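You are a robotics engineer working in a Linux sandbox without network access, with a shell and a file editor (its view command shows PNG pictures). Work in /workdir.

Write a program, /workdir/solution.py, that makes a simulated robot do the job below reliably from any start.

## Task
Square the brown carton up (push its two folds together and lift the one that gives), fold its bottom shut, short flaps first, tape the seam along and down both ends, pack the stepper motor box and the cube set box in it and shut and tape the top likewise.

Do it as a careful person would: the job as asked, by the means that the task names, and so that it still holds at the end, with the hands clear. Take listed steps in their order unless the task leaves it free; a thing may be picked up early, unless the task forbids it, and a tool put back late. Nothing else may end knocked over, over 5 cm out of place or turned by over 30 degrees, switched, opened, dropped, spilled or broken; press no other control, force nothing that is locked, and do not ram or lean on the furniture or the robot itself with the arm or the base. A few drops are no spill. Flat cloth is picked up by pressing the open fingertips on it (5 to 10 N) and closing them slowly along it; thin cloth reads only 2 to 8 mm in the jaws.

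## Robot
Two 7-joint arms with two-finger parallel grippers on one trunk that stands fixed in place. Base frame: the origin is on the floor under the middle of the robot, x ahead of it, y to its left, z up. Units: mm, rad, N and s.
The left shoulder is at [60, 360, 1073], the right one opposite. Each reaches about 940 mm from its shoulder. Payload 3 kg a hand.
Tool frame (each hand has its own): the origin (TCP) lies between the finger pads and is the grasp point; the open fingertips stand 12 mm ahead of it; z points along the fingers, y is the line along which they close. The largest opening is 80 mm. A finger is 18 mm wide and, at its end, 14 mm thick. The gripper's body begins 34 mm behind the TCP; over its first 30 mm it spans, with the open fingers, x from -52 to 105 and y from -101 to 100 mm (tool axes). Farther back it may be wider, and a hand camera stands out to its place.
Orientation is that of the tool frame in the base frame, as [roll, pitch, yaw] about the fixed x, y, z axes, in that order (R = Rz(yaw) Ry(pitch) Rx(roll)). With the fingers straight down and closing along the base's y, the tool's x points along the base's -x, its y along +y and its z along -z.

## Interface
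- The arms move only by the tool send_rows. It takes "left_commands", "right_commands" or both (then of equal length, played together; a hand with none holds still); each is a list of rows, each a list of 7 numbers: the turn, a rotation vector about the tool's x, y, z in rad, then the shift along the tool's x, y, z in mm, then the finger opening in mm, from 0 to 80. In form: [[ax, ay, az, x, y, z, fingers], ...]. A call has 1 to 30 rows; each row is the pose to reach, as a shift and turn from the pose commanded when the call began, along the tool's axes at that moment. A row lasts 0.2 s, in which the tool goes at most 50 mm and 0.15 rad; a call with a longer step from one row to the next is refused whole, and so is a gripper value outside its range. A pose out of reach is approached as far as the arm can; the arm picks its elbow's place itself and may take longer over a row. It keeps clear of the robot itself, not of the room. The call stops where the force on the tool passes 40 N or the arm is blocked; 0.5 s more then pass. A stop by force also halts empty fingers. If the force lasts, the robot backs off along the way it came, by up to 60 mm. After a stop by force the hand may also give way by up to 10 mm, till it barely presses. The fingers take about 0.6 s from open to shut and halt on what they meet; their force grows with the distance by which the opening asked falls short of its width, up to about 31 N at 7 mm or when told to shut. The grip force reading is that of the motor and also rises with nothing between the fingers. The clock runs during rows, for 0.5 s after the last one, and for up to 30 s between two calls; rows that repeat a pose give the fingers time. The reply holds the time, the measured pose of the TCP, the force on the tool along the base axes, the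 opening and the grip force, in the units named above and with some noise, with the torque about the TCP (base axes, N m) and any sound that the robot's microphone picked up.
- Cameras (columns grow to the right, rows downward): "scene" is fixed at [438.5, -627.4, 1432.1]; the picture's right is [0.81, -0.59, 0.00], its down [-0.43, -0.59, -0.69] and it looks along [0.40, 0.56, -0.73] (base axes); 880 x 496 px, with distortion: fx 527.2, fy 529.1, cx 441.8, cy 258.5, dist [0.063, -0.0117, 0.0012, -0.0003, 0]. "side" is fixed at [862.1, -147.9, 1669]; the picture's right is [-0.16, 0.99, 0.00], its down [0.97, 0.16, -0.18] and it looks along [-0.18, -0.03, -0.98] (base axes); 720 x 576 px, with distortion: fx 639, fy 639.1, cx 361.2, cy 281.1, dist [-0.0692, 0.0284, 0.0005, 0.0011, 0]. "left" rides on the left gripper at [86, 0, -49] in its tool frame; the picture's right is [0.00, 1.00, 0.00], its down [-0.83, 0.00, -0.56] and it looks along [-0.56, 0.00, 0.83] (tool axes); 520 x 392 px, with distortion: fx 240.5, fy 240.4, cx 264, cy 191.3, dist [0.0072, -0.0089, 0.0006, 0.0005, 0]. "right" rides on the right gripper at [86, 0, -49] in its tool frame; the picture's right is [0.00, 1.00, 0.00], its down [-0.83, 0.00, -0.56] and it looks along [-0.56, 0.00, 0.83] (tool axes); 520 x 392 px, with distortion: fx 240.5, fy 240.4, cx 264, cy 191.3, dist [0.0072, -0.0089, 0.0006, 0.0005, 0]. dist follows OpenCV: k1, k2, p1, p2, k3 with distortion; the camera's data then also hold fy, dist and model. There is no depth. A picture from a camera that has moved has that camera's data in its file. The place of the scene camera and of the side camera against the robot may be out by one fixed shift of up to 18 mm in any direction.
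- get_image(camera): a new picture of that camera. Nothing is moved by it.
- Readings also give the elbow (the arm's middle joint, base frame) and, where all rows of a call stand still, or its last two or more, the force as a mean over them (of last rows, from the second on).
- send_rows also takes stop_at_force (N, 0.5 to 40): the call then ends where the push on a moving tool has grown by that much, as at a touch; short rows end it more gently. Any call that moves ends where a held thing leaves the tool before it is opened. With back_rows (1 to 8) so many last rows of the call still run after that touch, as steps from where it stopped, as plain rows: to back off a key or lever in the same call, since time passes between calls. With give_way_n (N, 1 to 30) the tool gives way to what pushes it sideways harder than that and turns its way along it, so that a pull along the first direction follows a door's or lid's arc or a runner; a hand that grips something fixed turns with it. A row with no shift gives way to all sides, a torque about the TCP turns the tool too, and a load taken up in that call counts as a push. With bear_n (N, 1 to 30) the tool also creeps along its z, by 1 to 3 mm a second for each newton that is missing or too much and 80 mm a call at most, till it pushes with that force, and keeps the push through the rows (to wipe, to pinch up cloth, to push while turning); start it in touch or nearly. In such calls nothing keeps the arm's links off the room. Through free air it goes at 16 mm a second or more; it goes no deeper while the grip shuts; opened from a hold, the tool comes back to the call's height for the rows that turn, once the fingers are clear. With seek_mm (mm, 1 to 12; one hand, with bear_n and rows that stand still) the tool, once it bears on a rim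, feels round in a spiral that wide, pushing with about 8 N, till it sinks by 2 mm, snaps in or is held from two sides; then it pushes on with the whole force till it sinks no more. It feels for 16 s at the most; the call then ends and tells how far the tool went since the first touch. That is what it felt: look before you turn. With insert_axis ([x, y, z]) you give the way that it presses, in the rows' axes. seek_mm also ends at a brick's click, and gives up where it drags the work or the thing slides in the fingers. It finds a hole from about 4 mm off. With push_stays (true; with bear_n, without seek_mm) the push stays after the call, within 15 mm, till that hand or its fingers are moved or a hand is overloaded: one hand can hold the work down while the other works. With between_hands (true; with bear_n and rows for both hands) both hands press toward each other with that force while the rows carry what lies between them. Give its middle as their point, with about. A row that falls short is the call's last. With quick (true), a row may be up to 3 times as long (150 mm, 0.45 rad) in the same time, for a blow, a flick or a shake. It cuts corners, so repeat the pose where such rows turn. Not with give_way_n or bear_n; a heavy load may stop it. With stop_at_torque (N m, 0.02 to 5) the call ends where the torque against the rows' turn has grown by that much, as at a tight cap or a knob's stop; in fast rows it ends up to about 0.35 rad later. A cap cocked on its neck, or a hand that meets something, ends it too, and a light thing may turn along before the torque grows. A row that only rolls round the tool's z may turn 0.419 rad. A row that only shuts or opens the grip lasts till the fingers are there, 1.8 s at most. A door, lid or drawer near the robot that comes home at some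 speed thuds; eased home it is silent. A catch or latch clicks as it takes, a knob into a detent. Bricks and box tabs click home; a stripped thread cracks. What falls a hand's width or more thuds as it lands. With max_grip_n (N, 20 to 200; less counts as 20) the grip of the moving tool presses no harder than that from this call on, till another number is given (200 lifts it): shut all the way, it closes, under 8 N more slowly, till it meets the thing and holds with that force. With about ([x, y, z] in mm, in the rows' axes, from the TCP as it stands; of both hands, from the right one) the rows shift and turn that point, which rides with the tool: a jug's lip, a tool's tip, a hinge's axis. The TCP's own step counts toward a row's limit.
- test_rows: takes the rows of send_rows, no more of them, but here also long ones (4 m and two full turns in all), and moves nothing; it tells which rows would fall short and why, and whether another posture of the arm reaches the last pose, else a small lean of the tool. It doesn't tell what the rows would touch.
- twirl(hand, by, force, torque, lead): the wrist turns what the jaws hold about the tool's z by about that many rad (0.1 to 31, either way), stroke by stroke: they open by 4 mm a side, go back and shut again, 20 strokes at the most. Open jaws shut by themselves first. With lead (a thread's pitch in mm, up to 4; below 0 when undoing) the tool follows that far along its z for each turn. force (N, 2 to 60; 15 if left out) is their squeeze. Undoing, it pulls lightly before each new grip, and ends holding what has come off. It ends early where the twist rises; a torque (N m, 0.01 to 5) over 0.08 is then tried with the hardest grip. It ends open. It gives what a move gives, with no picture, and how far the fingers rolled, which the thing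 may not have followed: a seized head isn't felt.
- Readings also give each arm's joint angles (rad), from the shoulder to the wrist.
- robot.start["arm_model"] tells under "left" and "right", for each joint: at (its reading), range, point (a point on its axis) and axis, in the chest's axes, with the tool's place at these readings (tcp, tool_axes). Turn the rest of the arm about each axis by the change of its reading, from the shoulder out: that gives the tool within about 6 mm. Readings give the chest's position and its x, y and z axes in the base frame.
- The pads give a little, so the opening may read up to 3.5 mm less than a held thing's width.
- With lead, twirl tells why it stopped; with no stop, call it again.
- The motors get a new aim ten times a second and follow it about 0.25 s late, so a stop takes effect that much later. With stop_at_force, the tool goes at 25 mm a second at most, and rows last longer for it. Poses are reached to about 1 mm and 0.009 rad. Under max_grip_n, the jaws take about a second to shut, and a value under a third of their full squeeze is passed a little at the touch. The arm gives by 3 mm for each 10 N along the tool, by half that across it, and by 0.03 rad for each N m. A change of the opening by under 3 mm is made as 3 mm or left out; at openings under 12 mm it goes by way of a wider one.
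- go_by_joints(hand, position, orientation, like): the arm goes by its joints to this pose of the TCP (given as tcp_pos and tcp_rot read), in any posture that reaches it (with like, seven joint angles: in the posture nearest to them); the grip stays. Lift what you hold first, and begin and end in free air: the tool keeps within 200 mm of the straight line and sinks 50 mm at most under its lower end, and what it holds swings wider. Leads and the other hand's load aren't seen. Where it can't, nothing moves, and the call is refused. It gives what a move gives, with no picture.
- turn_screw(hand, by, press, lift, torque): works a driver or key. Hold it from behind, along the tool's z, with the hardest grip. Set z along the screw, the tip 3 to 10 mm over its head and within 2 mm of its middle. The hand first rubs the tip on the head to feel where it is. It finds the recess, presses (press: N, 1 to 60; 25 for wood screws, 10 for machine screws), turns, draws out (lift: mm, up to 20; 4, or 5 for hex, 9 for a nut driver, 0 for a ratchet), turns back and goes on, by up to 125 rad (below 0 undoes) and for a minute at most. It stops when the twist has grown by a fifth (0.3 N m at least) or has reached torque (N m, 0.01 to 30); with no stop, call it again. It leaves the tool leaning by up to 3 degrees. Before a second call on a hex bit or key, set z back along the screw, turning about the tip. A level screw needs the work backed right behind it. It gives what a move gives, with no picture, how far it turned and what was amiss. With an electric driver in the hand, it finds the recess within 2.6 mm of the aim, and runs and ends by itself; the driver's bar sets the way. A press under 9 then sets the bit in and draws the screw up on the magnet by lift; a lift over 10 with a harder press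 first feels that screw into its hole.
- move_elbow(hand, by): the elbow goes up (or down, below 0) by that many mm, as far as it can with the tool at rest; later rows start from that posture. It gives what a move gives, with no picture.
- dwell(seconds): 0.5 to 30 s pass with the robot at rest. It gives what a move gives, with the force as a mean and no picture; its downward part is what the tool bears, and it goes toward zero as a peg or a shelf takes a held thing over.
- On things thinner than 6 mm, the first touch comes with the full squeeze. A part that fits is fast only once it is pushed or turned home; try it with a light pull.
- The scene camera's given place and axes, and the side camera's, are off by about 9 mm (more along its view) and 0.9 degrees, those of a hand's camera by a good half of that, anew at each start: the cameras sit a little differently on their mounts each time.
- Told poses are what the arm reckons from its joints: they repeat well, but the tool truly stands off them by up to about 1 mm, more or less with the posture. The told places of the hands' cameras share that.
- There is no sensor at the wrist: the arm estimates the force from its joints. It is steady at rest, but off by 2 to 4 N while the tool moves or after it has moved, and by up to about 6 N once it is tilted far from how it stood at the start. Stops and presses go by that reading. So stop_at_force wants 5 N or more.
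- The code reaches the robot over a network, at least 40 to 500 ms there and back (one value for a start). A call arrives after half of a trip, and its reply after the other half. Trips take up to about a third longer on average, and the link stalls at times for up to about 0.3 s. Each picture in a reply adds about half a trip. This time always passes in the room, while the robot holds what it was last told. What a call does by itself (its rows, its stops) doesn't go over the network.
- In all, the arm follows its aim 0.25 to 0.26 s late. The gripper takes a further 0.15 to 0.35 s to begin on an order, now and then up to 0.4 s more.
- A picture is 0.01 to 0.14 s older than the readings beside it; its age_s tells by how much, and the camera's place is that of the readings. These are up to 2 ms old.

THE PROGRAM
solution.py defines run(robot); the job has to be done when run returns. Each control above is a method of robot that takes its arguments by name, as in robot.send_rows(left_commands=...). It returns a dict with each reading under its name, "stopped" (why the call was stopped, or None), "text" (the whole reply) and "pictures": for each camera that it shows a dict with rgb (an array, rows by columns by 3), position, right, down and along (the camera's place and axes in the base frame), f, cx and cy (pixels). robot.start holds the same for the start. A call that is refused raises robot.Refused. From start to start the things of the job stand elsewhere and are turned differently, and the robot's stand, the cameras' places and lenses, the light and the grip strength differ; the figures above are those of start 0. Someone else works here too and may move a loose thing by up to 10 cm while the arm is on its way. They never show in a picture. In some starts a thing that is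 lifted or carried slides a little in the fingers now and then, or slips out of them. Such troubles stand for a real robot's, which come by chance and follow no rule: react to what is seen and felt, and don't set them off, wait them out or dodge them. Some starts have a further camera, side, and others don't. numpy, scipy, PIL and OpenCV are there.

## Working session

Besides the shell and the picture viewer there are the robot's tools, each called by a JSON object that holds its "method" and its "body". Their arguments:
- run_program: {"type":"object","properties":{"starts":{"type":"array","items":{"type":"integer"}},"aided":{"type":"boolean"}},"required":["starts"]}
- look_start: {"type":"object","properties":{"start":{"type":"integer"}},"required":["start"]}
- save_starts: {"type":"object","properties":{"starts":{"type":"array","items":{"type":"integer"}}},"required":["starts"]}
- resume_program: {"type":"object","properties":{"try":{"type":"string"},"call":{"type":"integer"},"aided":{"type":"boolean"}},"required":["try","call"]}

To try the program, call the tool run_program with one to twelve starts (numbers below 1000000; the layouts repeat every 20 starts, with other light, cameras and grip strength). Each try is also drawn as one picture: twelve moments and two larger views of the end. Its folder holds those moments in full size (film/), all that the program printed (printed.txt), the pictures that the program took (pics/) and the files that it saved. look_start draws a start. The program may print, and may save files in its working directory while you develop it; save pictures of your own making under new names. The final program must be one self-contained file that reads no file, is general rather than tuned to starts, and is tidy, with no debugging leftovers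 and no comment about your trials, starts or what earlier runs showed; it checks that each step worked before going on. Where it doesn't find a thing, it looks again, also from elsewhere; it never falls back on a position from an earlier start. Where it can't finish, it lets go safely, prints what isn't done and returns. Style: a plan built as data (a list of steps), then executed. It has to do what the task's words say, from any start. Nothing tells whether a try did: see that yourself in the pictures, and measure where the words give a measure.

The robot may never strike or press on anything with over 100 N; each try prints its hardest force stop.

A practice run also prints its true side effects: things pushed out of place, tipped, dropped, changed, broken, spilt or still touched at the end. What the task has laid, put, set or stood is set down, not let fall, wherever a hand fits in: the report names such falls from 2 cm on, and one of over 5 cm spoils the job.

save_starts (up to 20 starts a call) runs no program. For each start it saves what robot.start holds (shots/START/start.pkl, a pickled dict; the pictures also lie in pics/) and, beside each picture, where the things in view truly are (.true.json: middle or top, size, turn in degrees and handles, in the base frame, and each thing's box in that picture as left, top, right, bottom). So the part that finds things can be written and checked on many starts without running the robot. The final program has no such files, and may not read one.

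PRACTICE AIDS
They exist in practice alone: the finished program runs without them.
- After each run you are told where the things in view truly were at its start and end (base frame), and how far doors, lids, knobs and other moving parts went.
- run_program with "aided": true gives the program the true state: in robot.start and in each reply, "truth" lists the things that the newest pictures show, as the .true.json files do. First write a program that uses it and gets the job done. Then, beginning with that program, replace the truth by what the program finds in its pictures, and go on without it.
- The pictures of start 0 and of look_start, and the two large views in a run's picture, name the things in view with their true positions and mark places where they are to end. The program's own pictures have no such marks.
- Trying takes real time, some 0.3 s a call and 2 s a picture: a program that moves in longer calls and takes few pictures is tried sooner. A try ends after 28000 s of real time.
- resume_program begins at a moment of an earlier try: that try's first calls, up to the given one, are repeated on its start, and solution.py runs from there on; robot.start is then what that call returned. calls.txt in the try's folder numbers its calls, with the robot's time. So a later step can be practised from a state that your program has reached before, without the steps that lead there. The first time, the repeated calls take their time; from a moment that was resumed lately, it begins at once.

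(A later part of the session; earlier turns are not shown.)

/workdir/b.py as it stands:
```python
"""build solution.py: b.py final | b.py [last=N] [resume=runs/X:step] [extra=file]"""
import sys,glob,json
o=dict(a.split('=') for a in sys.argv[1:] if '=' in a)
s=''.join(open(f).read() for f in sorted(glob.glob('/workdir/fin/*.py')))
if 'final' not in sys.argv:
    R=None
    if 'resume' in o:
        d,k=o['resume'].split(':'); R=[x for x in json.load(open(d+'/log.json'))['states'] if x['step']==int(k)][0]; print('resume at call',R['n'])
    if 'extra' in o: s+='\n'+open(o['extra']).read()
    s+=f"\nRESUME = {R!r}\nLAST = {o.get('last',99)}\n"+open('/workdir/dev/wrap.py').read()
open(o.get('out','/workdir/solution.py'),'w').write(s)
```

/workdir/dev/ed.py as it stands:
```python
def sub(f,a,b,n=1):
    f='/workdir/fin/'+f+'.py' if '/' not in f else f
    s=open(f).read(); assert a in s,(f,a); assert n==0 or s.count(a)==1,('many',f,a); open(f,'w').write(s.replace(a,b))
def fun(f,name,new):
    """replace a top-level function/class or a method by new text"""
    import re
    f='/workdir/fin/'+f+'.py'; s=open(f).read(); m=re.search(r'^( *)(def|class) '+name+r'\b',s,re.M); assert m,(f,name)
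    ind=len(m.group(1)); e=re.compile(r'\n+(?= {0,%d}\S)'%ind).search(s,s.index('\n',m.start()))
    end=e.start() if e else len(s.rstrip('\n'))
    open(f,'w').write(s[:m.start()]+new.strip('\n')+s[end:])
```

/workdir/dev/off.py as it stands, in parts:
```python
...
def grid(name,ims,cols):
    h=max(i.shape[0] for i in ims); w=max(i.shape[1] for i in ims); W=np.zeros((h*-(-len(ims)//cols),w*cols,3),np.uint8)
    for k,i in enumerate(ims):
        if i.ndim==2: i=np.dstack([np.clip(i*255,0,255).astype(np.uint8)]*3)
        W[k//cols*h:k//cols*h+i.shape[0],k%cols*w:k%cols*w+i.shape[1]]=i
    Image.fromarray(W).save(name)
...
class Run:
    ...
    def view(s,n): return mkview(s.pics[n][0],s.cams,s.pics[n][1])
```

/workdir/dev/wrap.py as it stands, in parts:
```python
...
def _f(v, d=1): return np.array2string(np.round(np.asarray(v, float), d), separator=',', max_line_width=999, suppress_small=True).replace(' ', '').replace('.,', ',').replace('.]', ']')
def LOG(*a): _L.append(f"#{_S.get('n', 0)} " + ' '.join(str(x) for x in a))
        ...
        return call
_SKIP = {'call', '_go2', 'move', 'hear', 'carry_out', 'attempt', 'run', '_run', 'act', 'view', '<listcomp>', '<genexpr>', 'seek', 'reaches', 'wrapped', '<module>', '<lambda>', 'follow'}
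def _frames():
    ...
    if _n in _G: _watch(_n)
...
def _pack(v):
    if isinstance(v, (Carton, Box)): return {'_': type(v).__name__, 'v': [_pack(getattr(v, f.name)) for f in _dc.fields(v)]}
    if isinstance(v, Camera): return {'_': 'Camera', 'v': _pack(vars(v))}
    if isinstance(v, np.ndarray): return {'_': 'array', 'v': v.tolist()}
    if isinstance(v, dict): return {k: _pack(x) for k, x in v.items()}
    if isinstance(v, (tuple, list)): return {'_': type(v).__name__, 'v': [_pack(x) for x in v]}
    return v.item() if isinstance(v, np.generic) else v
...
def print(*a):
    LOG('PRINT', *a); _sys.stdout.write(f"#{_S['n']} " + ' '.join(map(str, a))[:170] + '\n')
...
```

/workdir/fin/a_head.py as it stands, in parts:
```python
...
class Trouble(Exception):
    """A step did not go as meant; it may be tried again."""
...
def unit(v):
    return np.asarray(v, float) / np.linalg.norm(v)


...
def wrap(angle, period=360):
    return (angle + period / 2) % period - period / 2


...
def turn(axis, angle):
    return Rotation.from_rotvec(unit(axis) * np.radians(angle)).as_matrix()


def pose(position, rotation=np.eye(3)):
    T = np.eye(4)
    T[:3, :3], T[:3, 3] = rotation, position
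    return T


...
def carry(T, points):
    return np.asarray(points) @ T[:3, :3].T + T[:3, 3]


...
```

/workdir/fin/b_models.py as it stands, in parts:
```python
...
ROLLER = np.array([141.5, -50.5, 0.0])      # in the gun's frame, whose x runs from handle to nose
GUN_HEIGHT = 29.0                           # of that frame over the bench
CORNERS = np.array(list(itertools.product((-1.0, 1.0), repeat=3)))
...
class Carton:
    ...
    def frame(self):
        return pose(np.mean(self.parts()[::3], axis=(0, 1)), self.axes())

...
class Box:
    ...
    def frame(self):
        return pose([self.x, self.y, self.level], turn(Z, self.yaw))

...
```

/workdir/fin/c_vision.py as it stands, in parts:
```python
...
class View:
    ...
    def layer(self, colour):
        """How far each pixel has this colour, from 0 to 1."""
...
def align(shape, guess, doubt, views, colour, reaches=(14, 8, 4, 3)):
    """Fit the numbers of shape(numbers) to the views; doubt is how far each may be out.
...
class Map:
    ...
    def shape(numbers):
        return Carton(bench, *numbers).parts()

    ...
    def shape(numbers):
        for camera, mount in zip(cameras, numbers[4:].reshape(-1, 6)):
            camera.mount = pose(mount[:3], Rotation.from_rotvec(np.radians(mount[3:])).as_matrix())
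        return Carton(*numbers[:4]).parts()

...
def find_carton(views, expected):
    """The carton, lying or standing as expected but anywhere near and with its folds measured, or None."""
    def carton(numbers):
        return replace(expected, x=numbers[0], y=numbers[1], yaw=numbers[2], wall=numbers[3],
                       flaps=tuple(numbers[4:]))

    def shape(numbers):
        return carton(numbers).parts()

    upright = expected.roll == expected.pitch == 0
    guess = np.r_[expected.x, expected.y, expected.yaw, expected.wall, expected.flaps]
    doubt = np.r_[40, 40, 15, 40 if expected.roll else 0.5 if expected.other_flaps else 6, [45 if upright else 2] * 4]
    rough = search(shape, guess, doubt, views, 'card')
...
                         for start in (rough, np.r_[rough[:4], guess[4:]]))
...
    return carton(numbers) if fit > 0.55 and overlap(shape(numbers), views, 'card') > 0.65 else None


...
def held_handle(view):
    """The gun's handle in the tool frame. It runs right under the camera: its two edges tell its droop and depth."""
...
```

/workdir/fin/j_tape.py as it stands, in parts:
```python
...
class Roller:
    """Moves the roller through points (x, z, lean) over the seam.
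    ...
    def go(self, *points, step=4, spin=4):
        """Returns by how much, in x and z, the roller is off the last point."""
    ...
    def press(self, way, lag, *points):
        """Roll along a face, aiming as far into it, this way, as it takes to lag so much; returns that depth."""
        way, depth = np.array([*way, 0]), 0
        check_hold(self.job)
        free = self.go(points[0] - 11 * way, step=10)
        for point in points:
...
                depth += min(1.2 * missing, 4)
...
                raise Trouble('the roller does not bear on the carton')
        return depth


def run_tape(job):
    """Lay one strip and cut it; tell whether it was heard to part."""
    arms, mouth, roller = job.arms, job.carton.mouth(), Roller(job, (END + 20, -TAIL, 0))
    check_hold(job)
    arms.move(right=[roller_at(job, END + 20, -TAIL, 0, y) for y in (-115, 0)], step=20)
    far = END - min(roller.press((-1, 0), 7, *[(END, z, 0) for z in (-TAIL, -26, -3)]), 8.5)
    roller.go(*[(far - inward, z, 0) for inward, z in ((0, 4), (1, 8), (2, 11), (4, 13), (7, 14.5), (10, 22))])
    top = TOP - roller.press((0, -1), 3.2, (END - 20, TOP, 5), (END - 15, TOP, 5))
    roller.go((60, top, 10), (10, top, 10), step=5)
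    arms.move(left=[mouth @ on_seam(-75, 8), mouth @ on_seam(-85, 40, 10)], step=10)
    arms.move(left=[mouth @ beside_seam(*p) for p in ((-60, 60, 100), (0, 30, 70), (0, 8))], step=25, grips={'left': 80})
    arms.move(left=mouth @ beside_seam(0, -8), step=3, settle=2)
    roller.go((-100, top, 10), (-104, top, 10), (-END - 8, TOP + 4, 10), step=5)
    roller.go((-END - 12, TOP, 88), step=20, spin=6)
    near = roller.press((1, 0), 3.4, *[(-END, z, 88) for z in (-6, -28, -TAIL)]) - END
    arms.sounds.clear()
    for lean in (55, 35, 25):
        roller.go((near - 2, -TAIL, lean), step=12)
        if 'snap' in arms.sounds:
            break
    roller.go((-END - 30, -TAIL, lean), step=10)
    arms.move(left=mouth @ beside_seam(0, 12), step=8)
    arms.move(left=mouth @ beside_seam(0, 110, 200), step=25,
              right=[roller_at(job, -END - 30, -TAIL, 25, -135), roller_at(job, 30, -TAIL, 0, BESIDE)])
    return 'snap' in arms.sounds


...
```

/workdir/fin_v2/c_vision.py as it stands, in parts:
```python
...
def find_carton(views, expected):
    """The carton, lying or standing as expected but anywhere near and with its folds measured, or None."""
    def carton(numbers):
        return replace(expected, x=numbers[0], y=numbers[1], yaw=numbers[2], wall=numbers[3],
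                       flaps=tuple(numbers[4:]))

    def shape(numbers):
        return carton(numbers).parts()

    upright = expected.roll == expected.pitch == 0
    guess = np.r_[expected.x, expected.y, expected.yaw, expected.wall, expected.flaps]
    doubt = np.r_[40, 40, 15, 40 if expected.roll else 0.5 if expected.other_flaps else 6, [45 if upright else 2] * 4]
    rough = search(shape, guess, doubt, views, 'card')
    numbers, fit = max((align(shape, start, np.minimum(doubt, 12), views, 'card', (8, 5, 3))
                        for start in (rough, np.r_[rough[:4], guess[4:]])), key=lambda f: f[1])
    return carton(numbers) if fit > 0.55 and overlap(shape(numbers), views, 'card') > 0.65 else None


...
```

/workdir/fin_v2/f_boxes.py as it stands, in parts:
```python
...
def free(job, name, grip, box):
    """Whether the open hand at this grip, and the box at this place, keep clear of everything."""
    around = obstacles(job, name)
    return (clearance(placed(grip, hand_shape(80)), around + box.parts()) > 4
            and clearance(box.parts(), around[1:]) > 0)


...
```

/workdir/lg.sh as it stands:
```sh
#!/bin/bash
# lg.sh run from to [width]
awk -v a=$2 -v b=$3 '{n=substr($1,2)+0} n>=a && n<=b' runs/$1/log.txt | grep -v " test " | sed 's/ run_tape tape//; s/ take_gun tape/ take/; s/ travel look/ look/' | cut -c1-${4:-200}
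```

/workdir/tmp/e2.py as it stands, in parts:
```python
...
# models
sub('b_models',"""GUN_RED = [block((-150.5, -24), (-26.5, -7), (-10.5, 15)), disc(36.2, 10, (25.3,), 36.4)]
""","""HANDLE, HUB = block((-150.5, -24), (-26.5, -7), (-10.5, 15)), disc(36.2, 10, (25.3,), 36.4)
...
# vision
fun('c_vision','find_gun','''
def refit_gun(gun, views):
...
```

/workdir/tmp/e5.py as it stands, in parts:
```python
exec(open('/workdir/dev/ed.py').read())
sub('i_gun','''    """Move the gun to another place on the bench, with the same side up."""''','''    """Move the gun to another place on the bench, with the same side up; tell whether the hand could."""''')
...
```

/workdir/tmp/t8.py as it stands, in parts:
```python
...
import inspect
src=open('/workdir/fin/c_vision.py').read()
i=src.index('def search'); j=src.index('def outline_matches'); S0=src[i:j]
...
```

```bash
cd /workdir; cat fin/h_flaps*; cat > tmp/e.py <<'E'
exec(open('dev/ed.py').read())
sub('c_vision',"""    numbers, fit = max((align(shape, start, np.minimum(doubt, 12), views, 'card', (8, 5, 3))
                        for start in (rough, np.r_[rough[:4], guess[4:]])), key=lambda f: f[1])
""","""    free, as_expected = (align(shape, start, np.minimum(doubt, 12), views, 'card', (8, 5, 3))
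                         for start in (rough, np.r_[rough[:4], guess[4:]]))
    numbers, fit = free if free[1] > as_expected[1] + 0.03 else as_expected
""")
sub('j_tape',"""            while (missing := lag - (free - self.go(point + depth * way)) @ way[:2]) > 0.5:
                depth += min(1.2 * missing, 4)
                if depth > 22:
                    raise Trouble('the roller does not bear on the carton')
""","""            while (missing := lag - (free - self.go(point + depth * way)) @ way[:2]) > 0.5 and depth < 17:
                depth += min(1.2 * missing, 4)
            if missing > lag / 2:
                raise Trouble('the roller does not bear on the carton')
""")
sub('j_tape',"roller.press((-1, 0), 5.8,","roller.press((-1, 0), 7,")
s=open('dev/wrap.py').read()
s=s.replace("def _pack(v):","""_go = Roller.go
def _go2(self, *p, **k):
    r = _go(self, *p, **k); LOG('= go', _f(p[-1]), 'off', _f(r), 'grip', self.job.arms.reply['right_grasp_force']); return r
Roller.go = _go2
def _pack(v):""").replace("_SKIP = {'call',","_SKIP = {'call', '_go2',")
open('dev/wrap.py','w').write(s)
E
python tmp/e.py; python b.py resume=runs/040_start5:8 last=11
```

```text
# ---------------------------------------------------------------- the flaps, in the frame of the carton's mouth
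# The left hand works on the +y and -x flaps, the right hand on the -y and +x ones.

CREASE = WIDTH / 2 + BOARD / 2


def trace(job, place, points, hands=HANDS, **how):
    """Move the hands through the poses place(hand, *point)."""
    mouth = job.carton.mouth()
    job.arms.move(settle=2, **how, **{hand: [mouth @ place(hand, *point) for point in points] for hand in hands})


def come_over(job, place, point, grip, hands=HANDS, rise=45):
    mouth = job.carton.mouth()
    job.come_to_carton(dict.fromkeys(hands, grip), **{hand: moved(mouth @ place(hand, *point), rise * Z) for hand in hands})


def inside_long_flap(hand, angle):
    """The fingertips on the inner face of a long flap that stands at this angle."""
    out, (s, c) = SIDE[hand] * Y, sin_cos(angle)
    point = out * CREASE - SIDE[hand] * 10 * X + 55 * (Z * c - out * s) - BOARD / 2 * (out * c + Z * s)
    return fingertip(point, leaning(out, 8), 1)


def outside_long_flap(hand, angle, sink=0):
    """The fingers against the edge of a spread long flap, or on the outer face of one that is up."""
    out, (s, c) = SIDE[hand] * Y, sin_cos(angle)
    lean = np.interp(angle, (-40, -15, 20, 60), (0, 15, 15, 35))
    if angle < -15:
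        under = np.interp(angle, (-50, -15), (11, 18))
        point = out * (CREASE + BOARD / 2 - FLAP * s - under * np.tan(np.radians(lean))) + Z * (FLAP * c - under)
    else:
        radius = np.interp(angle, (-15, 47, 70, 90), (52, 45, 26, 24))
        point = out * CREASE + radius * (Z * c - out * s) + BOARD / 2 * (out * c + Z * s)
    return fingertip(point - sink * Z, leaning(out, lean), np.clip((angle + lean - 90) / 15, -1, 1))


def outside_short_flap(hand, angle, radius):
    """The shut fingertips on a short flap, so far from its crease; the leans keep the hands apart and in reach."""
    out, (s, c) = -SIDE[hand] * X, sin_cos(angle)
    lean = np.interp(angle, (0, 45, 135, 150, 168), (20, 28, 28, 20, 20) if hand == 'left' else (-7, 2, 2, -2, -7))
    point = (out * (LENGTH + BOARD) / 2 + Z * (SHORT_HINGE - LONG_HINGE)
             + radius * (Z * c - out * s) + BOARD / 2 * (out * c + Z * s))
    return fingertip(point, leaning(out, lean), np.clip((angle + lean - 90) / 15, -1, 1))


def on_short_flaps(hand, height):
    """A finger on each short flap, at their side, so that the other long flap can come down."""
    return fingertip([0, SIDE[hand] * 52, height], leaning(SIDE[hand] * Y, 8))


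def spread_long_flaps(job):
    """Bend the long flaps outward, which makes room for the hands."""
    centre_carton(job)
    entry = max(*job.carton.flaps[::2], 0) + 6
    come_over(job, inside_long_flap, [entry], 50)
    trace(job, inside_long_flap, [[angle] for angle in (entry, -20, -45, -72, -30, -10)], step=10)
    flaps = job.carton.flaps
    job.check_carton('the long flaps have not stayed spread', lambda seen: max(seen.flaps[::2]) < -20,
                     flaps=(-35, flaps[1], -35, flaps[3]))


def fold_short_flaps(job, deep):
    """Fold the short flaps in. In the empty carton they go deep, so that they spring back no more than flat."""
    inward = [(-10, 48), (20, 45), (45, 38), (62, 33), (75, 30), (90, 27), (108, 22 if deep else 26)]
    come_over(job, outside_short_flap, inward[0], 0)
    trace(job, outside_short_flap, inward + [(135, 30)] * deep, step=6)
    if deep:
        trace(job, outside_short_flap, [(150, 31), (168, 32)], step=3)
    job.arms.wait(25 if deep else 10)
    trace(job, outside_short_flap, [(130, 28), (90, 28)] if deep else [(80, 28), (50, 34)], step=15)
    flaps, rest = job.carton.flaps, 95 if deep else 58
    job.check_carton('the short flaps have not stayed folded', lambda seen: min(seen.flaps[1::2]) > 45,
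                     wall=90, flaps=(flaps[0], rest, flaps[2], rest))


def press_long_flaps(job, hands):
    start = min(job.carton.flaps[::2]) - 18
    angles = [start] + [angle for angle in (-50, -40, -32, -25, -15, 0, 20, 47, 60, 70, 90) if angle > start]
    come_over(job, outside_long_flap, [start], 50, hands)
    trace(job, outside_long_flap, [[angle] for angle in angles], hands, step=6)
    trace(job, outside_long_flap, [[90, 8]], hands, step=2)


def fold_long_flaps(job, pin):
    """Fold the long flaps over the short ones; with pin, the left hand holds those down for the first."""
    pin = pin and job.carton.flaps[2] < 0
    if pin:
        come_over(job, on_short_flaps, [45], 80, ['left'])
        trace(job, on_short_flaps, [[45], [-32]], ['left'], step=6)
        press_long_flaps(job, ['right'])
        trace(job, on_short_flaps, [[0], [70]], ['left'], step=12)
    press_long_flaps(job, ['left'] if pin else HANDS)
    job.arms.wait(15)
    trace(job, outside_long_flap, [[90], [70], [47], [20]], step=12)
    job.check_carton('the long flaps have not stayed folded', lambda seen: min(seen.flaps[::2]) > 36,
                     flaps=(50, 90, 50, 90))


resume at call 142
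```

{"method": "resume_program", "body": {"try": "040_start5", "call": 142, "aided": true}}

```text
start 5: the program ran to its end; ended at 495 s after 104 calls; force stops 0; side effects: none; picture: runs/043_start5/film.png
truly, at the start (base frame, mm): brown carton middle [723.0, -180.0, 742.0], turned -98.0 degrees; stepper motor box middle [770.0, -10.0, 765.0], turned 113.0 degrees; brown carton inside top [683.0, -174.0, 813.0], turned -98.0 degrees; cube set box middle [680.0, 98.0, 755.0], turned 0.0 degrees; brown carton back bottom flap middle [623.0, -307.0, 751.0], turned to 0.0 degrees (shut 90.0, open 0.0); brown carton right bottom flap middle [623.0, -338.0, 744.0], turned to -0.0 degrees (shut 90.0, open 0.0); brown carton front bottom flap middle [642.0, -169.0, 742.0], turned to 0.0 degrees (shut 90.0, open 0.0); brown carton left bottom flap middle [650.0, -140.0, 748.0], turned to 0.0 degrees (shut 90.0, open 0.0); brown carton back wall middle [704.0, -318.0, 751.0], turned to 178.0 degrees (shut 90.0, open 0.0); brown carton right wall middle [700.0, -348.0, 744.0], turned to 2.0 degrees (shut 90.0, open 0.0); brown carton left wall middle [727.0, -150.0, 748.0], turned to 2.0 degrees (shut 90.0, open 0.0); brown carton back top flap middle [784.0, -329.0, 751.0], turned to 0.0 degrees (shut 90.0, open 0.0)
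truly, at the end (base frame, mm): brown carton middle [712.0, -2.0, 856.0], turned 166.0 degrees; stepper motor box middle [795.0, 247.0, 765.0], turned 0.0 degrees; brown carton inside top [694.0, -72.0, 896.0], turned 166.0 degrees; cube set box middle [595.0, 248.0, 755.0], turned 0.0 degrees; brown carton back wall middle [670.0, -140.0, 856.0], turned to 92.7 degrees (shut 90.0, open 0.0); brown carton back bottom flap middle [679.0, -105.0, 902.0], turned to 90.3 degrees (shut 90.0, open 0.0); brown carton right bottom flap middle [626.0, -56.0, 895.0], turned to 95.2 degrees (shut 90.0, open 0.0); brown carton right wall middle [592.0, -46.0, 856.0], turned to 87.3 degrees (shut 90.0, open 0.0); brown carton back top flap middle [670.0, -139.0, 775.0], turned to 0.3 degrees (shut 90.0, open 0.0); brown carton left bottom flap middle [756.0, -86.0, 897.0], turned to 92.3 degrees (shut 90.0, open 0.0); brown carton front bottom flap middle [703.0, -37.0, 902.0], turned to 90.4 degrees (shut 90.0, open 0.0); brown carton right top flap middle [593.0, -45.0, 779.0], turned to 0.0 degrees (shut 90.0, open 0.0)
truly, parts that move: brown carton back bottom flap turns from 90 (shut) to 0 (open) degrees: 0 at the start, -52.8 to 90.5 on the way, 90.3 at the end; brown carton right bottom flap turns from 90 (shut) to 0 (open) degrees: -0 at the start, -0 to 156.9 on the way, 95.2 at the end; brown carton front bottom flap turns from 90 (shut) to 0 (open) degrees: 0 at the start, -54 to 90.4 on the way, 90.4 at the end; brown carton left bottom flap turns from 90 (shut) to 0 (open) degrees: 0 at the start, 0 to 152.5 on the way, 92.3 at the end; brown carton back wall turns from 90 (shut) to 0 (open) degrees: 178 at the start, 45 to 178 on the way, 92.7 at the end; brown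 carton right wall turns from 90 (shut) to 0 (open) degrees: 2 at the start, 2 to 135 on the way, 87.3 at the end; brown carton left wall turns from 90 (shut) to 0 (open) degrees: 2 at the start, 2 to 135 on the way, 87.3 at the end; brown carton back top flap turns from 90 (shut) to 0 (open) degrees: 0 at the start, -1 to 1.1 on the way, 0.3 at the end
#205 Trouble (putting the gun down): a pose is out of reach.
#208 Trouble (taking the gun away): a pose is out of reach.
#210 Trouble (letting go): a pose is out of reach.
#212 Trouble (letting go): a pose is out of reach.
#215 Trouble (letting go): a pose is out of reach.
```

```bash
cd /workdir; grep "= go\|tape_shown\|PRINT\|held_handle\|rip\|snap" runs/043_start5/log.txt | sed 's/l\[[^r]*r\[/r[/' | cut -c1-120 | head -90
```

```text
#154 316s  travel grip_gun take_gun tape r[786,-649,880] e[0,-0.4,-0] F[1,0,-0] o60.1 T[0.02,0.21,-0.16] 
#155 pic right grip_gun take_gun tape  C[690,-72.5,856] y165.0 t90 w87 b(90,92,90,95) S[795,247,765] y0.0 Q[595,248,755]
#156 318s  grip_gun take_gun tape r[787,-649,815] e[-0.2,-0.2,-0] F[0,0,0] o60.1 T[-0.03,0.13,-0.24] 
#157 320s  grip_gun take_gun tape r[787,-649,770] e[-0.2,0.5,0.1] F[2,2,-1] o60.1 T[-0.19,0.22,-0.21] 
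#158 323s  jaws grip_gun take_gun tape r[786,-649,770] e[-0.5,0.6,0.4] F[0,2,-0] o22.0 T[-0.22,-0.06,-0.18] 
#159 = held_handle T[-0,-0,-2.8] y0.0 z-10.7 0.0s
#162 = held_handle T[-0,-0,-62.6] y0.0 z25.6 0.0s
#164 = held_handle T[-0,-0,-0.2] y0.0 z15.9 0.0s
#165 = go [126.2,-50,0] off [-1,0.5] grip 22.2
#166 = go [115.2,-50,0] off [-0,0] grip 21.9
#167 = go [111.2,-50,0] off [3.6,0.2] grip 22.5
#168 = go [108.3,-50,0] off [4.7,-0.2] grip 22.1
#169 = go [106.7,-50,0] off [4.6,-0.5] grip 22.3
#170 = go [105,-50,0] off [4.3,-1.1] grip 21.9
#171 = go [103,-50,0] off [4.6,-0.6] grip 22.2
#172 = go [101.3,-50,0] off [5.2,-0.6] grip 22.2
#173 = go [100.4,-50,0] off [5.3,-0.1] grip 22.0
#174 = go [99.6,-50,0] off [5.4,-0.4] grip 21.7
#175 = go [98.9,-50,0] off [4.8,-0.3] grip 22.0
#176 = go [97.4,-50,0] off [5.2,-0.7] grip 21.6
#177 355s  go press run_tape tape r[816,-113,1065] e[0.9,-1.4,0] F[2,-2,-6] o23.2 T[0.06,-0.21,-0.34] heard: rip 
#177 = go [97.4,-26,0] off [4.8,-0.6] grip 21.8
#178 357s  go press run_tape tape r[816,-113,1088] e[0.8,-1,-0.1] F[2,-3,-7] o23.2 T[0.03,-0.31,-0.32] heard: rip 
#178 = go [97.4,-3,0] off [4.5,-0.6] grip 21.7
#179 = go [96.7,22,0] off [-1.1,0.2] grip 21.7
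#180 = held_handle T[0,0,0.6] y0.0 z15.6 0.0s
#181 = go [95.2,24.6,5] off [-0.3,-0.5] grip 22.0
#182 364s  go press run_tape tape r[797,-107,1108] e[0,0.5,1.2] F[-0,-2,-0] o22.0 T[0.1,0.36,-0.17] heard: rip 
#182 = go [95.2,13.6,5] off [0.1,1.1] grip 22.5
#183 = go [95.2,11.7,5] off [0.1,2.9] grip 22.7
#184 = go [100.2,11.7,5] off [-2.5,2.6] grip 22.0
#185 372s  go run_tape tape r[699,-79,1108] e[0.1,0.6,3] F[1,-1,3] o22.0 T[0.28,0.13,-0.2] heard: rip, rip, rip 
#185 = go [10,11.7,10] off [1.1,3] grip 21.9
#189 388s  go run_tape tape r[571,-42,1112] e[-0.4,0.2,0.2] F[-1,-3,-5] o22.0 T[0.12,0.45,-0.12] heard: rip, rip, rip 
#189 = go [-123.2,17.6,10] off [-0.7,0.2] grip 21.9
#190 = go [-127.2,13.6,88] off [-0.8,-1.5] grip 21.6
#191 = held_handle T[-0,-0,-1.1] y0.0 z17.7 0.0s
#192 = go [-126.2,-6,88] off [-0.1,-0.8] grip 21.8
#193 398s  go press run_tape tape r[397,9,937] e[-2.2,0.5,-0.3] F[-4,0,-4] o22.0 T[0.22,0.63,-0.16] heard: rip 
#193 = go [-115.2,-6,88] off [-2.5,-1.4] grip 21.6
#194 = go [-114,-6,88] off [-3.2,-1.3] grip 21.8
#195 401s  go press run_tape tape r[398,9,916] e[-2.1,0.7,0.4] F[-4,0,-5] o22.0 T[0.25,0.67,-0.22] heard: rip 
#195 = go [-114,-28,88] off [-2.5,-0.9] grip 22.1
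#196 = go [-112.9,-28,88] off [-3.5,-1.1] grip 22.0
#197 405s  go press run_tape tape r[399,10,893] e[-2.6,1.7,-0.2] F[-7,-1,-5] o22.0 T[0.3,0.78,-0.26] heard: rip 
#197 = go [-112.9,-50,88] off [-3.4,-2.1] grip 21.7
#198 = go [-114.9,-50,55] off [-0,0.6] grip 21.9
#199 412s  go run_tape tape r[501,-20,1026] e[-0.6,0.3,-0.1] F[-4,-1,-7] o22.3 T[0.27,0.99,-0.36] heard: snap 
#199 = go [-114.9,-50,35] off [-1.4,-0.4] grip 21.8
#200 = go [-145.2,-50,35] off [0.9,-0.3] grip 22.4
#203 = held_handle T[0,0,0.6] y0.0 z15.9 0.0s
#205 PRINT Trouble (putting the gun down): a pose is out of reach.
#207 = held_handle T[-0,-0,-0.5] y0.0 z7.7 0.0s
#208 PRINT Trouble (taking the gun away): a pose is out of reach.
#210 PRINT Trouble (letting go): a pose is out of reach.
#212 PRINT Trouble (letting go): a pose is out of reach.
#215 PRINT Trouble (letting go): a pose is out of reach.
#223 460s  travel grip_gun shift_gun bring_gun retu r[744,-658,879] e[-0.3,-0.5,-0.8] F[0,1,1] o60.1 
#224 pic right grip_gun shift_gun bring_gun return_gun  Cfront[712,-2,856] y166.0 t90 S[795,247,765] y0.0 Q[595,248,755]
#225 461s  grip_gun shift_gun bring_gun return_gun r[745,-658,815] e[0.1,-0.5,0.1] F[0,2,0] o60.1 T[-0.23,0.14,-0.18] 
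#226 463s  grip_gun shift_gun bring_gun return_gun r[744,-658,770] e[-0.2,-0.6,-0.2] F[1,0,0] o60.1 T[-0.06,0.25,-0.2] 
#227 466s  jaws grip_gun shift_gun bring_gun return r[745,-658,770] e[-0,-0.2,-0.4] F[1,2,-1] o22.0 T[-0.3,0.34,-0.11] 
#243 = tape_shown (1.00 1.00 1.00) 0.0s
```

```bash
cd /workdir; ./lg.sh 043_start5 158 165 190 | sed 's/l\[[^r]*r\[/r[/; s/C\[[^G]*G\[/G[/';  ./lg.sh 043_start5 201 222 260 | sed 's/l\[[^r]*r\[/r[/; s/C\[[^G]*G\[/G[/' | cut -c1-230; python - <<'E'
exec(open('dev/off.py').read())
R=Run('043_start5')
grid('tmp/m.png',[R.view(n).rgb for n in (159,162,164,191,203,207)],3)
E
```

```text
#158 323s  jaws grip_gun take r[786,-649,770] e[-0.5,0.6,0.4] F[0,2,-0] o22.0 T[-0.22,-0.06,-0.18] 
#159 pic right take  inhand[-44.6,17.1,9.4] G[830,-627,769] y6.0
#159 = held_handle T[-0,-0,-2.8] y0.0 z-10.7 0.0s
#160 329s  take r[687,-379,956] e[-0.3,0.3,0] F[0,-0,-5] o22.0 T[0.26,0.31,-0.21] 
#161 332s  take r[699,-273,966] e[0.4,-0.1,-0] F[-0,-1,-6] o22.0 T[0.21,0.28,-0.21] 
#162 pic right check_hold  inhand[-43.1,17.6,15.3] G[718,-271,921] y73.0 t97
#162 = held_handle T[-0,-0,-62.6] y0.0 z25.6 0.0s
#163 336s  r[867,-68,1068] e[-0.2,0.5,-0.4] F[-1,-3,-6] o22.0 T[0.11,0.42,-0.13] 
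#164 pic right check_hold press  inhand[-46,17.1,-11.4] G[886,-63,1022] y74.0 t100
#164 = held_handle T[-0,-0,-0.2] y0.0 z15.9 0.0s
#165 339s  go press r[842,-120,1041] e[-0.4,-0.2,0.3] F[0,-1,-5] o22.0 T[0.23,0.32,-0.1] 
#165 = go [126.2,-50,0] off [-1,0.5] grip 22.2
#201 415s  l[706,-16,930] e[-0.1,0.1,-0.2] F[1,-1,1] o80.0 T[0.16,0.08,-0.29] 
#202 419s  r[698,-275,1041] e[-0.2,0.4,-0.1] F[-1,-0,-7] o22.0 T[0.28,0.36,-0.28] 
#203 pic right check_hold put_gun_back tape  inhand[-47.9,17.6,-12] G[716,-276,992] y73.0 t92
#203 = held_handle T[0,0,0.6] y0.0 z15.9 0.0s
#204 426s  put_gun_back tape r[670,-556,811] e[0.1,-0.1,-0.5] F[0,1,-4] o22.0 T[0.11,0.47,-0.06] 
#205 430s  put_gun_back tape r[752,-650,799] e[-34.2,-1,0.3] F[1,-0,-4] o22.0 right hand out of reach, approached as far as the arm can: row 15 (row 15: the arm is stretched; short by 13.0 mm and 0.0 rad) 
#205 PRINT Trouble (putting the gun down): a pose is out of reach.
#206 435s  travel rest take_gun_away withdraw withd l[500,360,1080] e[-0.3,0.1,-0.1] F[1,-1,0] o80.0 
#207 pic right check_hold put_gun_back take_gun_away wi  inhand[-49.5,17.6,-4.9] Cfront[712,-2,856] y166.0 t90 S[795,247,765] y0.0 Q[595,248,755] y0.0 G[799,-628,789] y6.0 t8
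#207 = held_handle T[-0,-0,-0.5] y0.0 z7.7 0.0s
#208 436s  put_gun_back take_gun_away withdraw with r[759,-649,798] e[-27.2,-0.2,1] F[2,1,-4] o22.0 T[-0.17,0.25,0.04] right hand out of reach, approached as far as the arm can: row 1 (row 1: the arm is stretched; short by 10.0 mm
#208 PRINT Trouble (taking the gun away): a pose is out of reach.
#209 438s  jaws let_go withdraw withdraw r[759,-649,798] e[-0.5,0.6,0.1] F[0,1,0] o41.9 
#210 440s  travel rest let_go withdraw withdraw r[757,-648,944] e[-1.9,1.4,-36.7] F[1,1,1] o41.9 T[-0.04,0.35,-0.05] right hand out of reach, approached as far as the arm can: row 5 (row 5: the arm is stretched; s
#210 PRINT Trouble (letting go): a pose is out of reach.
#211 442s  jaws let_go withdraw withdraw r[757,-648,945] e[-0.1,0,0.1] F[1,1,1] o62.0 T[-0.03,0.32,-0.03] 
#212 443s  travel rest let_go withdraw withdraw r[756,-648,956] e[-1.4,0.4,-25.7] F[3,1,-0] o62.0 T[0.03,0.41,-0.07] right hand out of reach, approached as far as the arm can: row 1 (row 1: the arm is stretched; short by 25.0 mm a
#212 PRINT Trouble (letting go): a pose is out of reach.
#213 444s  travel rest let_go withdraw withdraw l[500,360,1080] e[-0.1,0.1,-0.1] F[1,0,-1] o80.0 
#214 446s  jaws let_go withdraw withdraw r[756,-648,956] e[0,-0,0.3] F[2,1,-0] o80.0 T[0.01,0.39,-0.07] 
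#215 447s  travel rest let_go withdraw withdraw r[755,-647,966] e[-1.2,0.7,-15.2] F[0,1,2] o80.0 right hand out of reach, approached as far as the arm can: row 1 (row 1: the arm is stretched; short by 16.0 mm and 0.0 rad) 
#215 PRINT Trouble (letting go): a pose is out of reach.
#215 STEP 10 leave the gun in its place
#217 448s  look see_gun return_gun r[753,-646,980] e[-1.3,0.6,-1.1] F[1,-0,0] o80.0 
#218 451s  look see_gun return_gun r[721,-606,971] e[0.2,0,-0.7] F[2,0,1] o80.0 T[0.01,0.27,-0.14] 
#219 pic right look see_gun return_gun  Cfront[712,-2,856] y166.0 t90 S[795,247,765] y0.0 Q[595,248,755] y0.0 G[804,-634,769] y6.0
#219 = find_gun T[803.7,-634.1,770.1] y6.3 z0.0 0.4s
#220 452s  travel rest bring_gun return_gun r[721,-606,979] e[0.1,-0.4,-0.6] F[2,1,-1] o80.0 
#221 456s  travel rest bring_gun return_gun r[499,-360,1080] e[-0.9,-0.1,-0.5] F[2,0,-1] o80.0 
```

View /workdir/tmp/m.png

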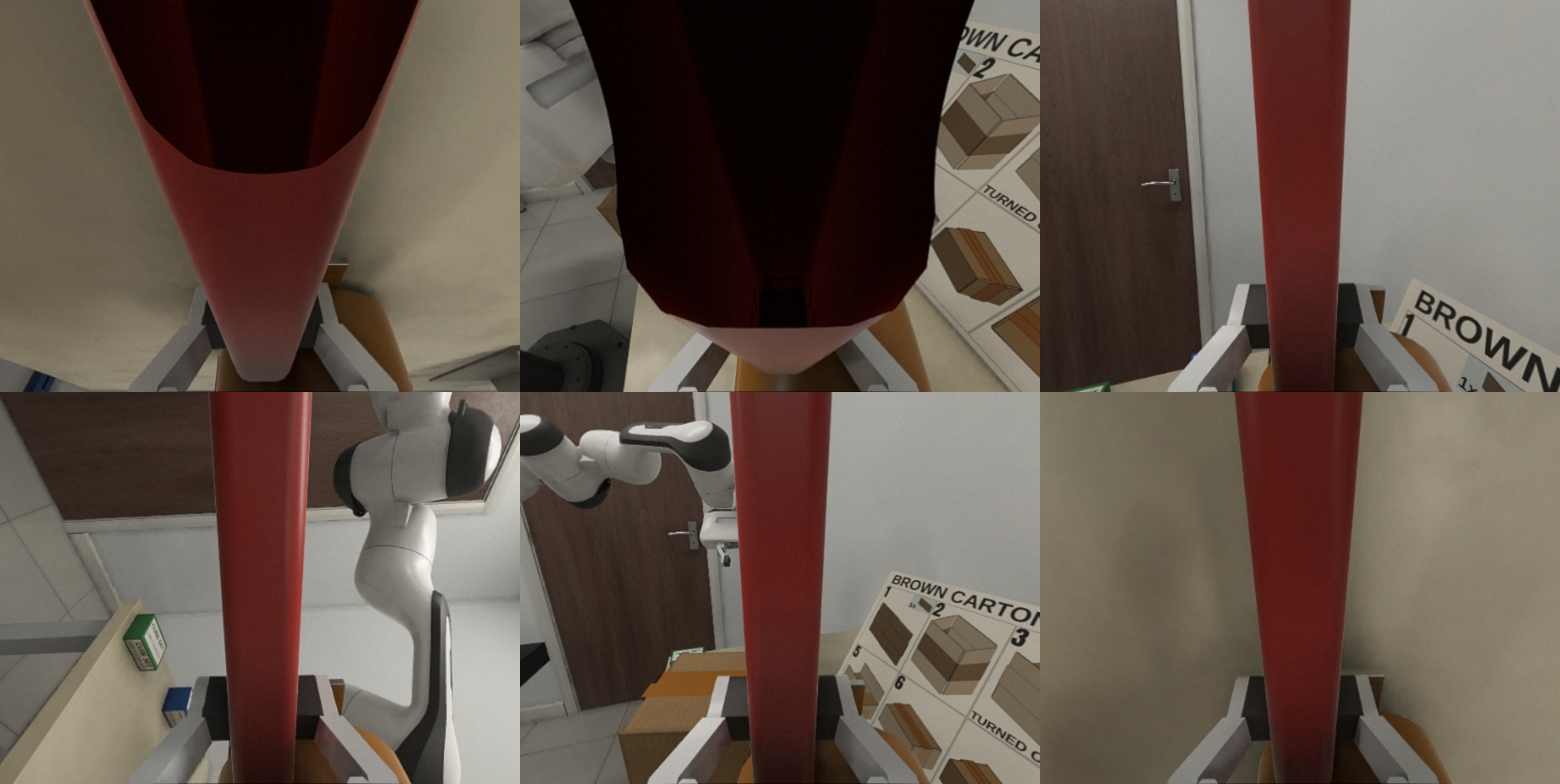

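```bash
cd /workdir; cat > tmp/e.py <<'E'
exec(open('dev/ed.py').read())
fun('c_vision','held_handle','''def held_handle(view):
    """The gun's handle in the tool frame. It runs right under the camera: its two edges tell its droop and depth."""
    red = cv2.morphologyEx((view.layer('red') > 0.5).astype(np.uint8), cv2.MORPH_OPEN, np.ones((11, 11), np.uint8))
    labels = cv2.connectedComponents(red)[1]
    handle = labels == labels[335, 220:300].max()
    rows = np.arange(40, 350)
    edges = np.array([handle[rows].argmax(1), handle.shape[1] - 1 - handle[rows, ::-1].argmax(1)])
    clear = (handle & (red > 0))[rows].any(1) & (view.light[rows, np.clip(edges + [[3], [-3]], 0, 519)] > 2.8).all(0)
    if clear.sum() < 15:
        raise Trouble('the tape gun is not in the jaws')
    camera = np.linalg.inv(view.tool) @ view.told @ view.camera.mount
    left, right = (camera[:3, :3] @ unit(view.lens.T @ [1, *-np.array(theilslopes(edge[clear], rows[clear])[:2])])
                   for edge in edges)
    slope = np.divide(*np.cross(left, right)[[2, 0]])
    x, _, z = camera[:3, 3] + np.hypot(12 / np.tan(np.arccos(left @ right) / 2), 18) * unit(left - right)
    return pose(Z * (z - slope * x), turn(Y, -np.degrees(np.arctan(slope))))
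''')
E
python tmp/e.py; cat > tmp/h1.py <<'E'
exec(open('dev/off.py').read())
from scipy.stats import theilslopes
ims=[]
for s in sys.argv[1:]:
    R=Run(s); first=None
    for n,(f,o,t) in R.pics.items():
        g=[x for x in t or [] if 'gun' in x['name']]
        if 'right' not in f or not 15<o<30 or not g: continue
        v=R.view(n); c,h=carry(np.linalg.inv(v.tool),[g[0]['centre'],g[0]['handles'][0]])
        sl=(h[2]-c[2])/(h[0]-c[0]); 
        try: H=held_handle(v)
        except Trouble as e: print(s,n,e); continue
        a=np.degrees(np.arcsin(H[2,0]))
        print(s,n,'est z %.1f a %.1f roller %.1f | true z %.1f a %.1f roller %.1f x %.1f'%(H[2,3],a,H[2,3]-187*H[2,0],c[2]-sl*c[0],np.degrees(np.arctan(sl)),c[2]-sl*c[0]-187*np.sin(np.arctan(sl)),c[0]))
E
python tmp/h1.py 042_start4 043_start5
```

```text
042_start4 297 est z -1.7 a -11.1 roller 34.3 | true z -0.4 a -10.0 roller 32.0 x -45.2
042_start4 300 the tape gun is not in the jaws
042_start4 302 est z -2.4 a -11.2 roller 34.1 | true z -0.2 a -10.7 roller 34.4 x -46.2
042_start4 312 est z -2.1 a -11.4 roller 35.0 | true z -0.7 a -10.6 roller 33.7 x -46.6
042_start4 323 est z -0.9 a -12.1 roller 38.2 | true z -0.7 a -10.0 roller 32.0 x -46.1
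042_start4 336 the tape gun is not in the jaws
042_start4 339 est z -1.6 a -11.8 roller 36.7 | true z -0.1 a -10.8 roller 35.0 x -46.1
043_start5 159 est z -1.2 a -11.1 roller 35.0 | true z 2.2 a -9.9 roller 34.2 x -44.5
043_start5 162 the tape gun is not in the jaws
043_start5 164 est z 1.0 a 15.8 roller -49.9 | true z 1.8 a 16.2 roller -50.4 x -46.9
043_start5 180 est z 0.5 a 15.9 roller -50.8 | true z 1.8 a 16.1 roller -50.1 x -48.5
043_start5 191 est z 0.4 a 17.5 roller -55.9 | true z 1.6 a 16.1 roller -50.3 x -47.5
043_start5 203 est z 0.9 a 16.0 roller -50.6 | true z 1.9 a 16.5 roller -51.2 x -48.4
043_start5 207 est z 1.0 a 7.5 roller -23.5 | true z 3.1 a 8.6 roller -24.8 x -50.0
```

```bash
cd /workdir; python - <<'E'
exec(open('dev/off.py').read())
ims=[]
for s,n in (('042_start4',297),('042_start4',300),('042_start4',323),('043_start5',162)):
    v=Run(s).view(n); ims+=[v.rgb, (np.dstack([v.layer('red'),(v.light>2.8)*.5,(v.light>2.8)*0])*255).astype('u1')]
grid('tmp/m.png',[cv2.resize(i,None,fx=.7,fy=.7) for i in ims],4)
E
```

```text
(no output)
```

View /workdir/tmp/m.png

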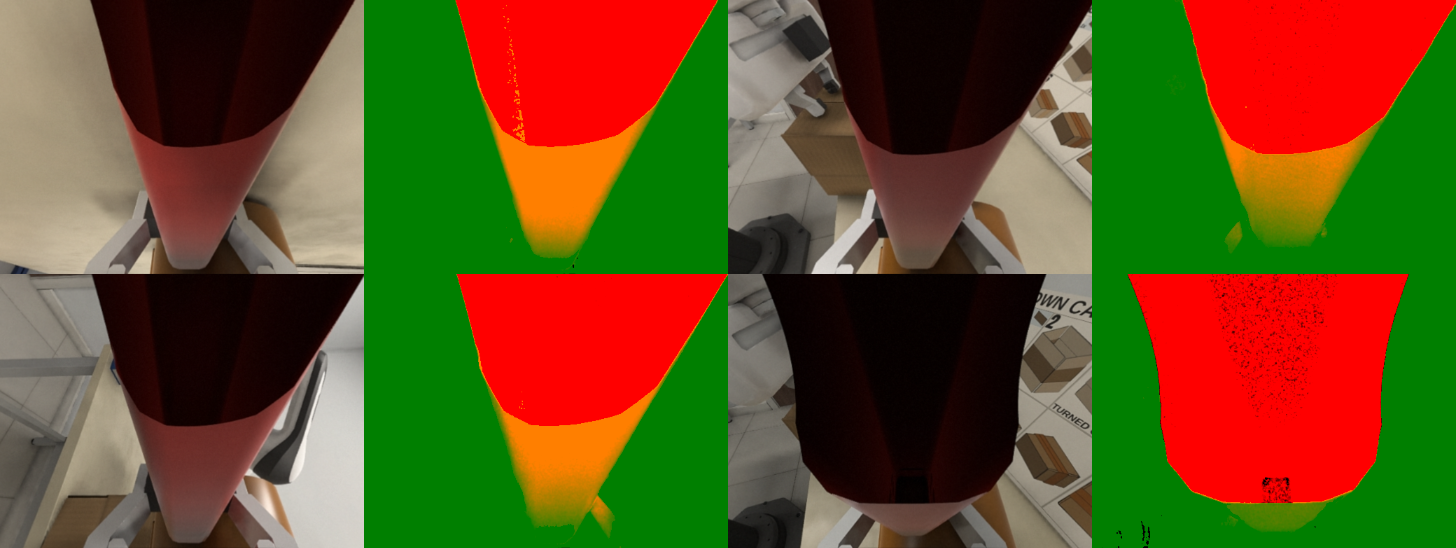

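```bash
cd /workdir; cat > tmp/e.py <<'E'
exec(open('dev/ed.py').read())
fun('c_vision','held_handle','''def held_handle(view):
    """The gun's handle in the tool frame. It runs right under the camera: its width in each row tells its distance."""
    red = cv2.morphologyEx((view.layer('red') > 0.4).astype(np.uint8), cv2.MORPH_OPEN, np.ones((15, 15), np.uint8))
    labels, rows = cv2.connectedComponents(red)[1], np.arange(60, 270, 3)
    widths = (labels[rows] == 1 + np.bincount(labels[rows].ravel(), minlength=2)[1:].argmax()).sum(1)
    if widths.min() < 30:
        raise Trouble('the tape gun is not in the jaws')
    sharp = (widths < 190) | (rows > 250)
    rays = np.array([[view.lens[0, 2], row, 1] for row in rows[sharp]]) @ np.linalg.inv(view.lens).T
    back = carry(np.linalg.inv(view.tool) @ view.told @ view.camera.mount,
                 rays * view.lens[0, 0] * HANDLE_WIDTH / widths[sharp, None])
    slope, z = np.polyfit(np.r_[back[:, 0], 0], np.r_[back[:, 2], -14], 1)
    return pose(Z * z, turn(Y, -np.degrees(np.arctan(slope))))
''')
sub('b_models',"GUN_HEIGHT = 29.0 ","HANDLE_WIDTH = 22.0\nGUN_HEIGHT = 29.0 ")
E
python tmp/e.py; python tmp/h1.py 042_start4 043_start5
```

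```text
042_start4 297 est z -13.8 a -8.4 roller 13.3 | true z -0.4 a -10.0 roller 32.0 x -45.2
042_start4 300 est z -13.9 a -8.9 roller 15.0 | true z -0.6 a -10.5 roller 33.5 x -46.5
042_start4 302 est z -13.9 a -9.1 roller 15.7 | true z -0.2 a -10.7 roller 34.4 x -46.2
042_start4 312 est z -13.9 a -9.0 roller 15.4 | true z -0.7 a -10.6 roller 33.7 x -46.6
042_start4 323 est z -13.9 a -8.5 roller 13.9 | true z -0.7 a -10.0 roller 32.0 x -46.1
042_start4 336 est z -13.9 a -8.6 roller 14.1 | true z -1.1 a -10.7 roller 33.7 x -46.4
042_start4 339 est z -13.9 a -9.3 roller 16.3 | true z -0.1 a -10.8 roller 35.0 x -46.1
043_start5 159 est z -13.4 a -8.2 roller 13.4 | true z 2.2 a -9.9 roller 34.2 x -44.5
043_start5 162 est z -14.0 a -16.5 roller 39.0 | true z 1.8 a -16.9 roller 56.1 x -44.1
043_start5 164 est z -10.0 a 16.8 roller -64.1 | true z 1.8 a 16.2 roller -50.4 x -46.9
043_start5 180 est z -9.5 a 16.6 roller -63.0 | true z 1.8 a 16.1 roller -50.1 x -48.5
043_start5 191 est z -8.8 a 15.9 roller -60.1 | true z 1.6 a 16.1 roller -50.3 x -47.5
043_start5 203 est z -9.3 a 16.8 roller -63.2 | true z 1.9 a 16.5 roller -51.2 x -48.4
043_start5 207 est z -9.3 a 9.1 roller -39.0 | true z 3.1 a 8.6 roller -24.8 x -50.0
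```

```bash
cd /workdir; cat > tmp/h2.py <<'E'
exec(open('dev/off.py').read())
src=open('fin/c_vision.py').read(); src=src[src.index('def held_handle'):].replace('-14]','ANCHOR]'); exec(src)
D=[]
for s in sys.argv[1:]:
    R=Run(s); d=[]
    for n,(f,o,t) in R.pics.items():
        g=[x for x in t or [] if 'gun' in x['name']]
        if 'right' not in f or not 15<o<30 or not g: continue
        v=R.view(n); c,h=carry(np.linalg.inv(v.tool),[g[0]['centre'],g[0]['handles'][0]])
        sl=(h[2]-c[2])/(h[0]-c[0]); d.append((v,c[2]-sl*c[0]-187*np.sin(np.arctan(sl))))
    D.append(d)
for HANDLE_WIDTH in (20,21,22,23):
  for ANCHOR in (-14,-11,-8):
    out=[]
    for d in D:
        e=np.array([H[2,3]-187*H[2,0]-t for v,t in d for H in [held_handle(v)]]); out+=list(e[1:]-e[0])
    print(HANDLE_WIDTH,ANCHOR,np.round(out))
E
python tmp/h2.py 042_start4 043_start5
```

```text
20 -14 [ 0. -0.  0.  1. -1. -0.  1.  1.  2.  5.  3.  2.]
20 -11 [ 0.  0.  1.  1. -1.  0.  1. -6. -5. -2. -4. -5.]
20 -8 [  1.   0.   1.   1.  -1.   1.   1. -13. -12.  -9. -11. -11.]
21 -14 [ 0. -0.  0.  1. -1.  0.  3.  4.  5.  8.  6.  4.]
21 -11 [ 0.  0.  1.  1. -1.  0.  3. -3. -2.  1. -2. -3.]
21 -8 [  1.   1.   1.   1.  -1.   1.   3. -10.  -9.  -7.  -9.  -9.]
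22 -14 [ 0. -0.  0.  1. -1.  0.  4.  7.  8. 11.  9.  7.]
22 -11 [ 1.  0.  1.  1. -1.  0.  4. -0.  1.  4.  1. -0.]
22 -8 [ 1.  1.  1.  1. -1.  1.  4. -7. -7. -4. -6. -7.]
23 -14 [ 0. -0.  0.  1. -1.  0.  5. 11. 11. 15. 12. 10.]
23 -11 [ 1.  0.  1.  1. -1.  1.  5.  3.  4.  7.  5.  3.]
23 -8 [ 1.  1.  1.  1. -1.  1.  5. -4. -3. -0. -3. -4.]
```

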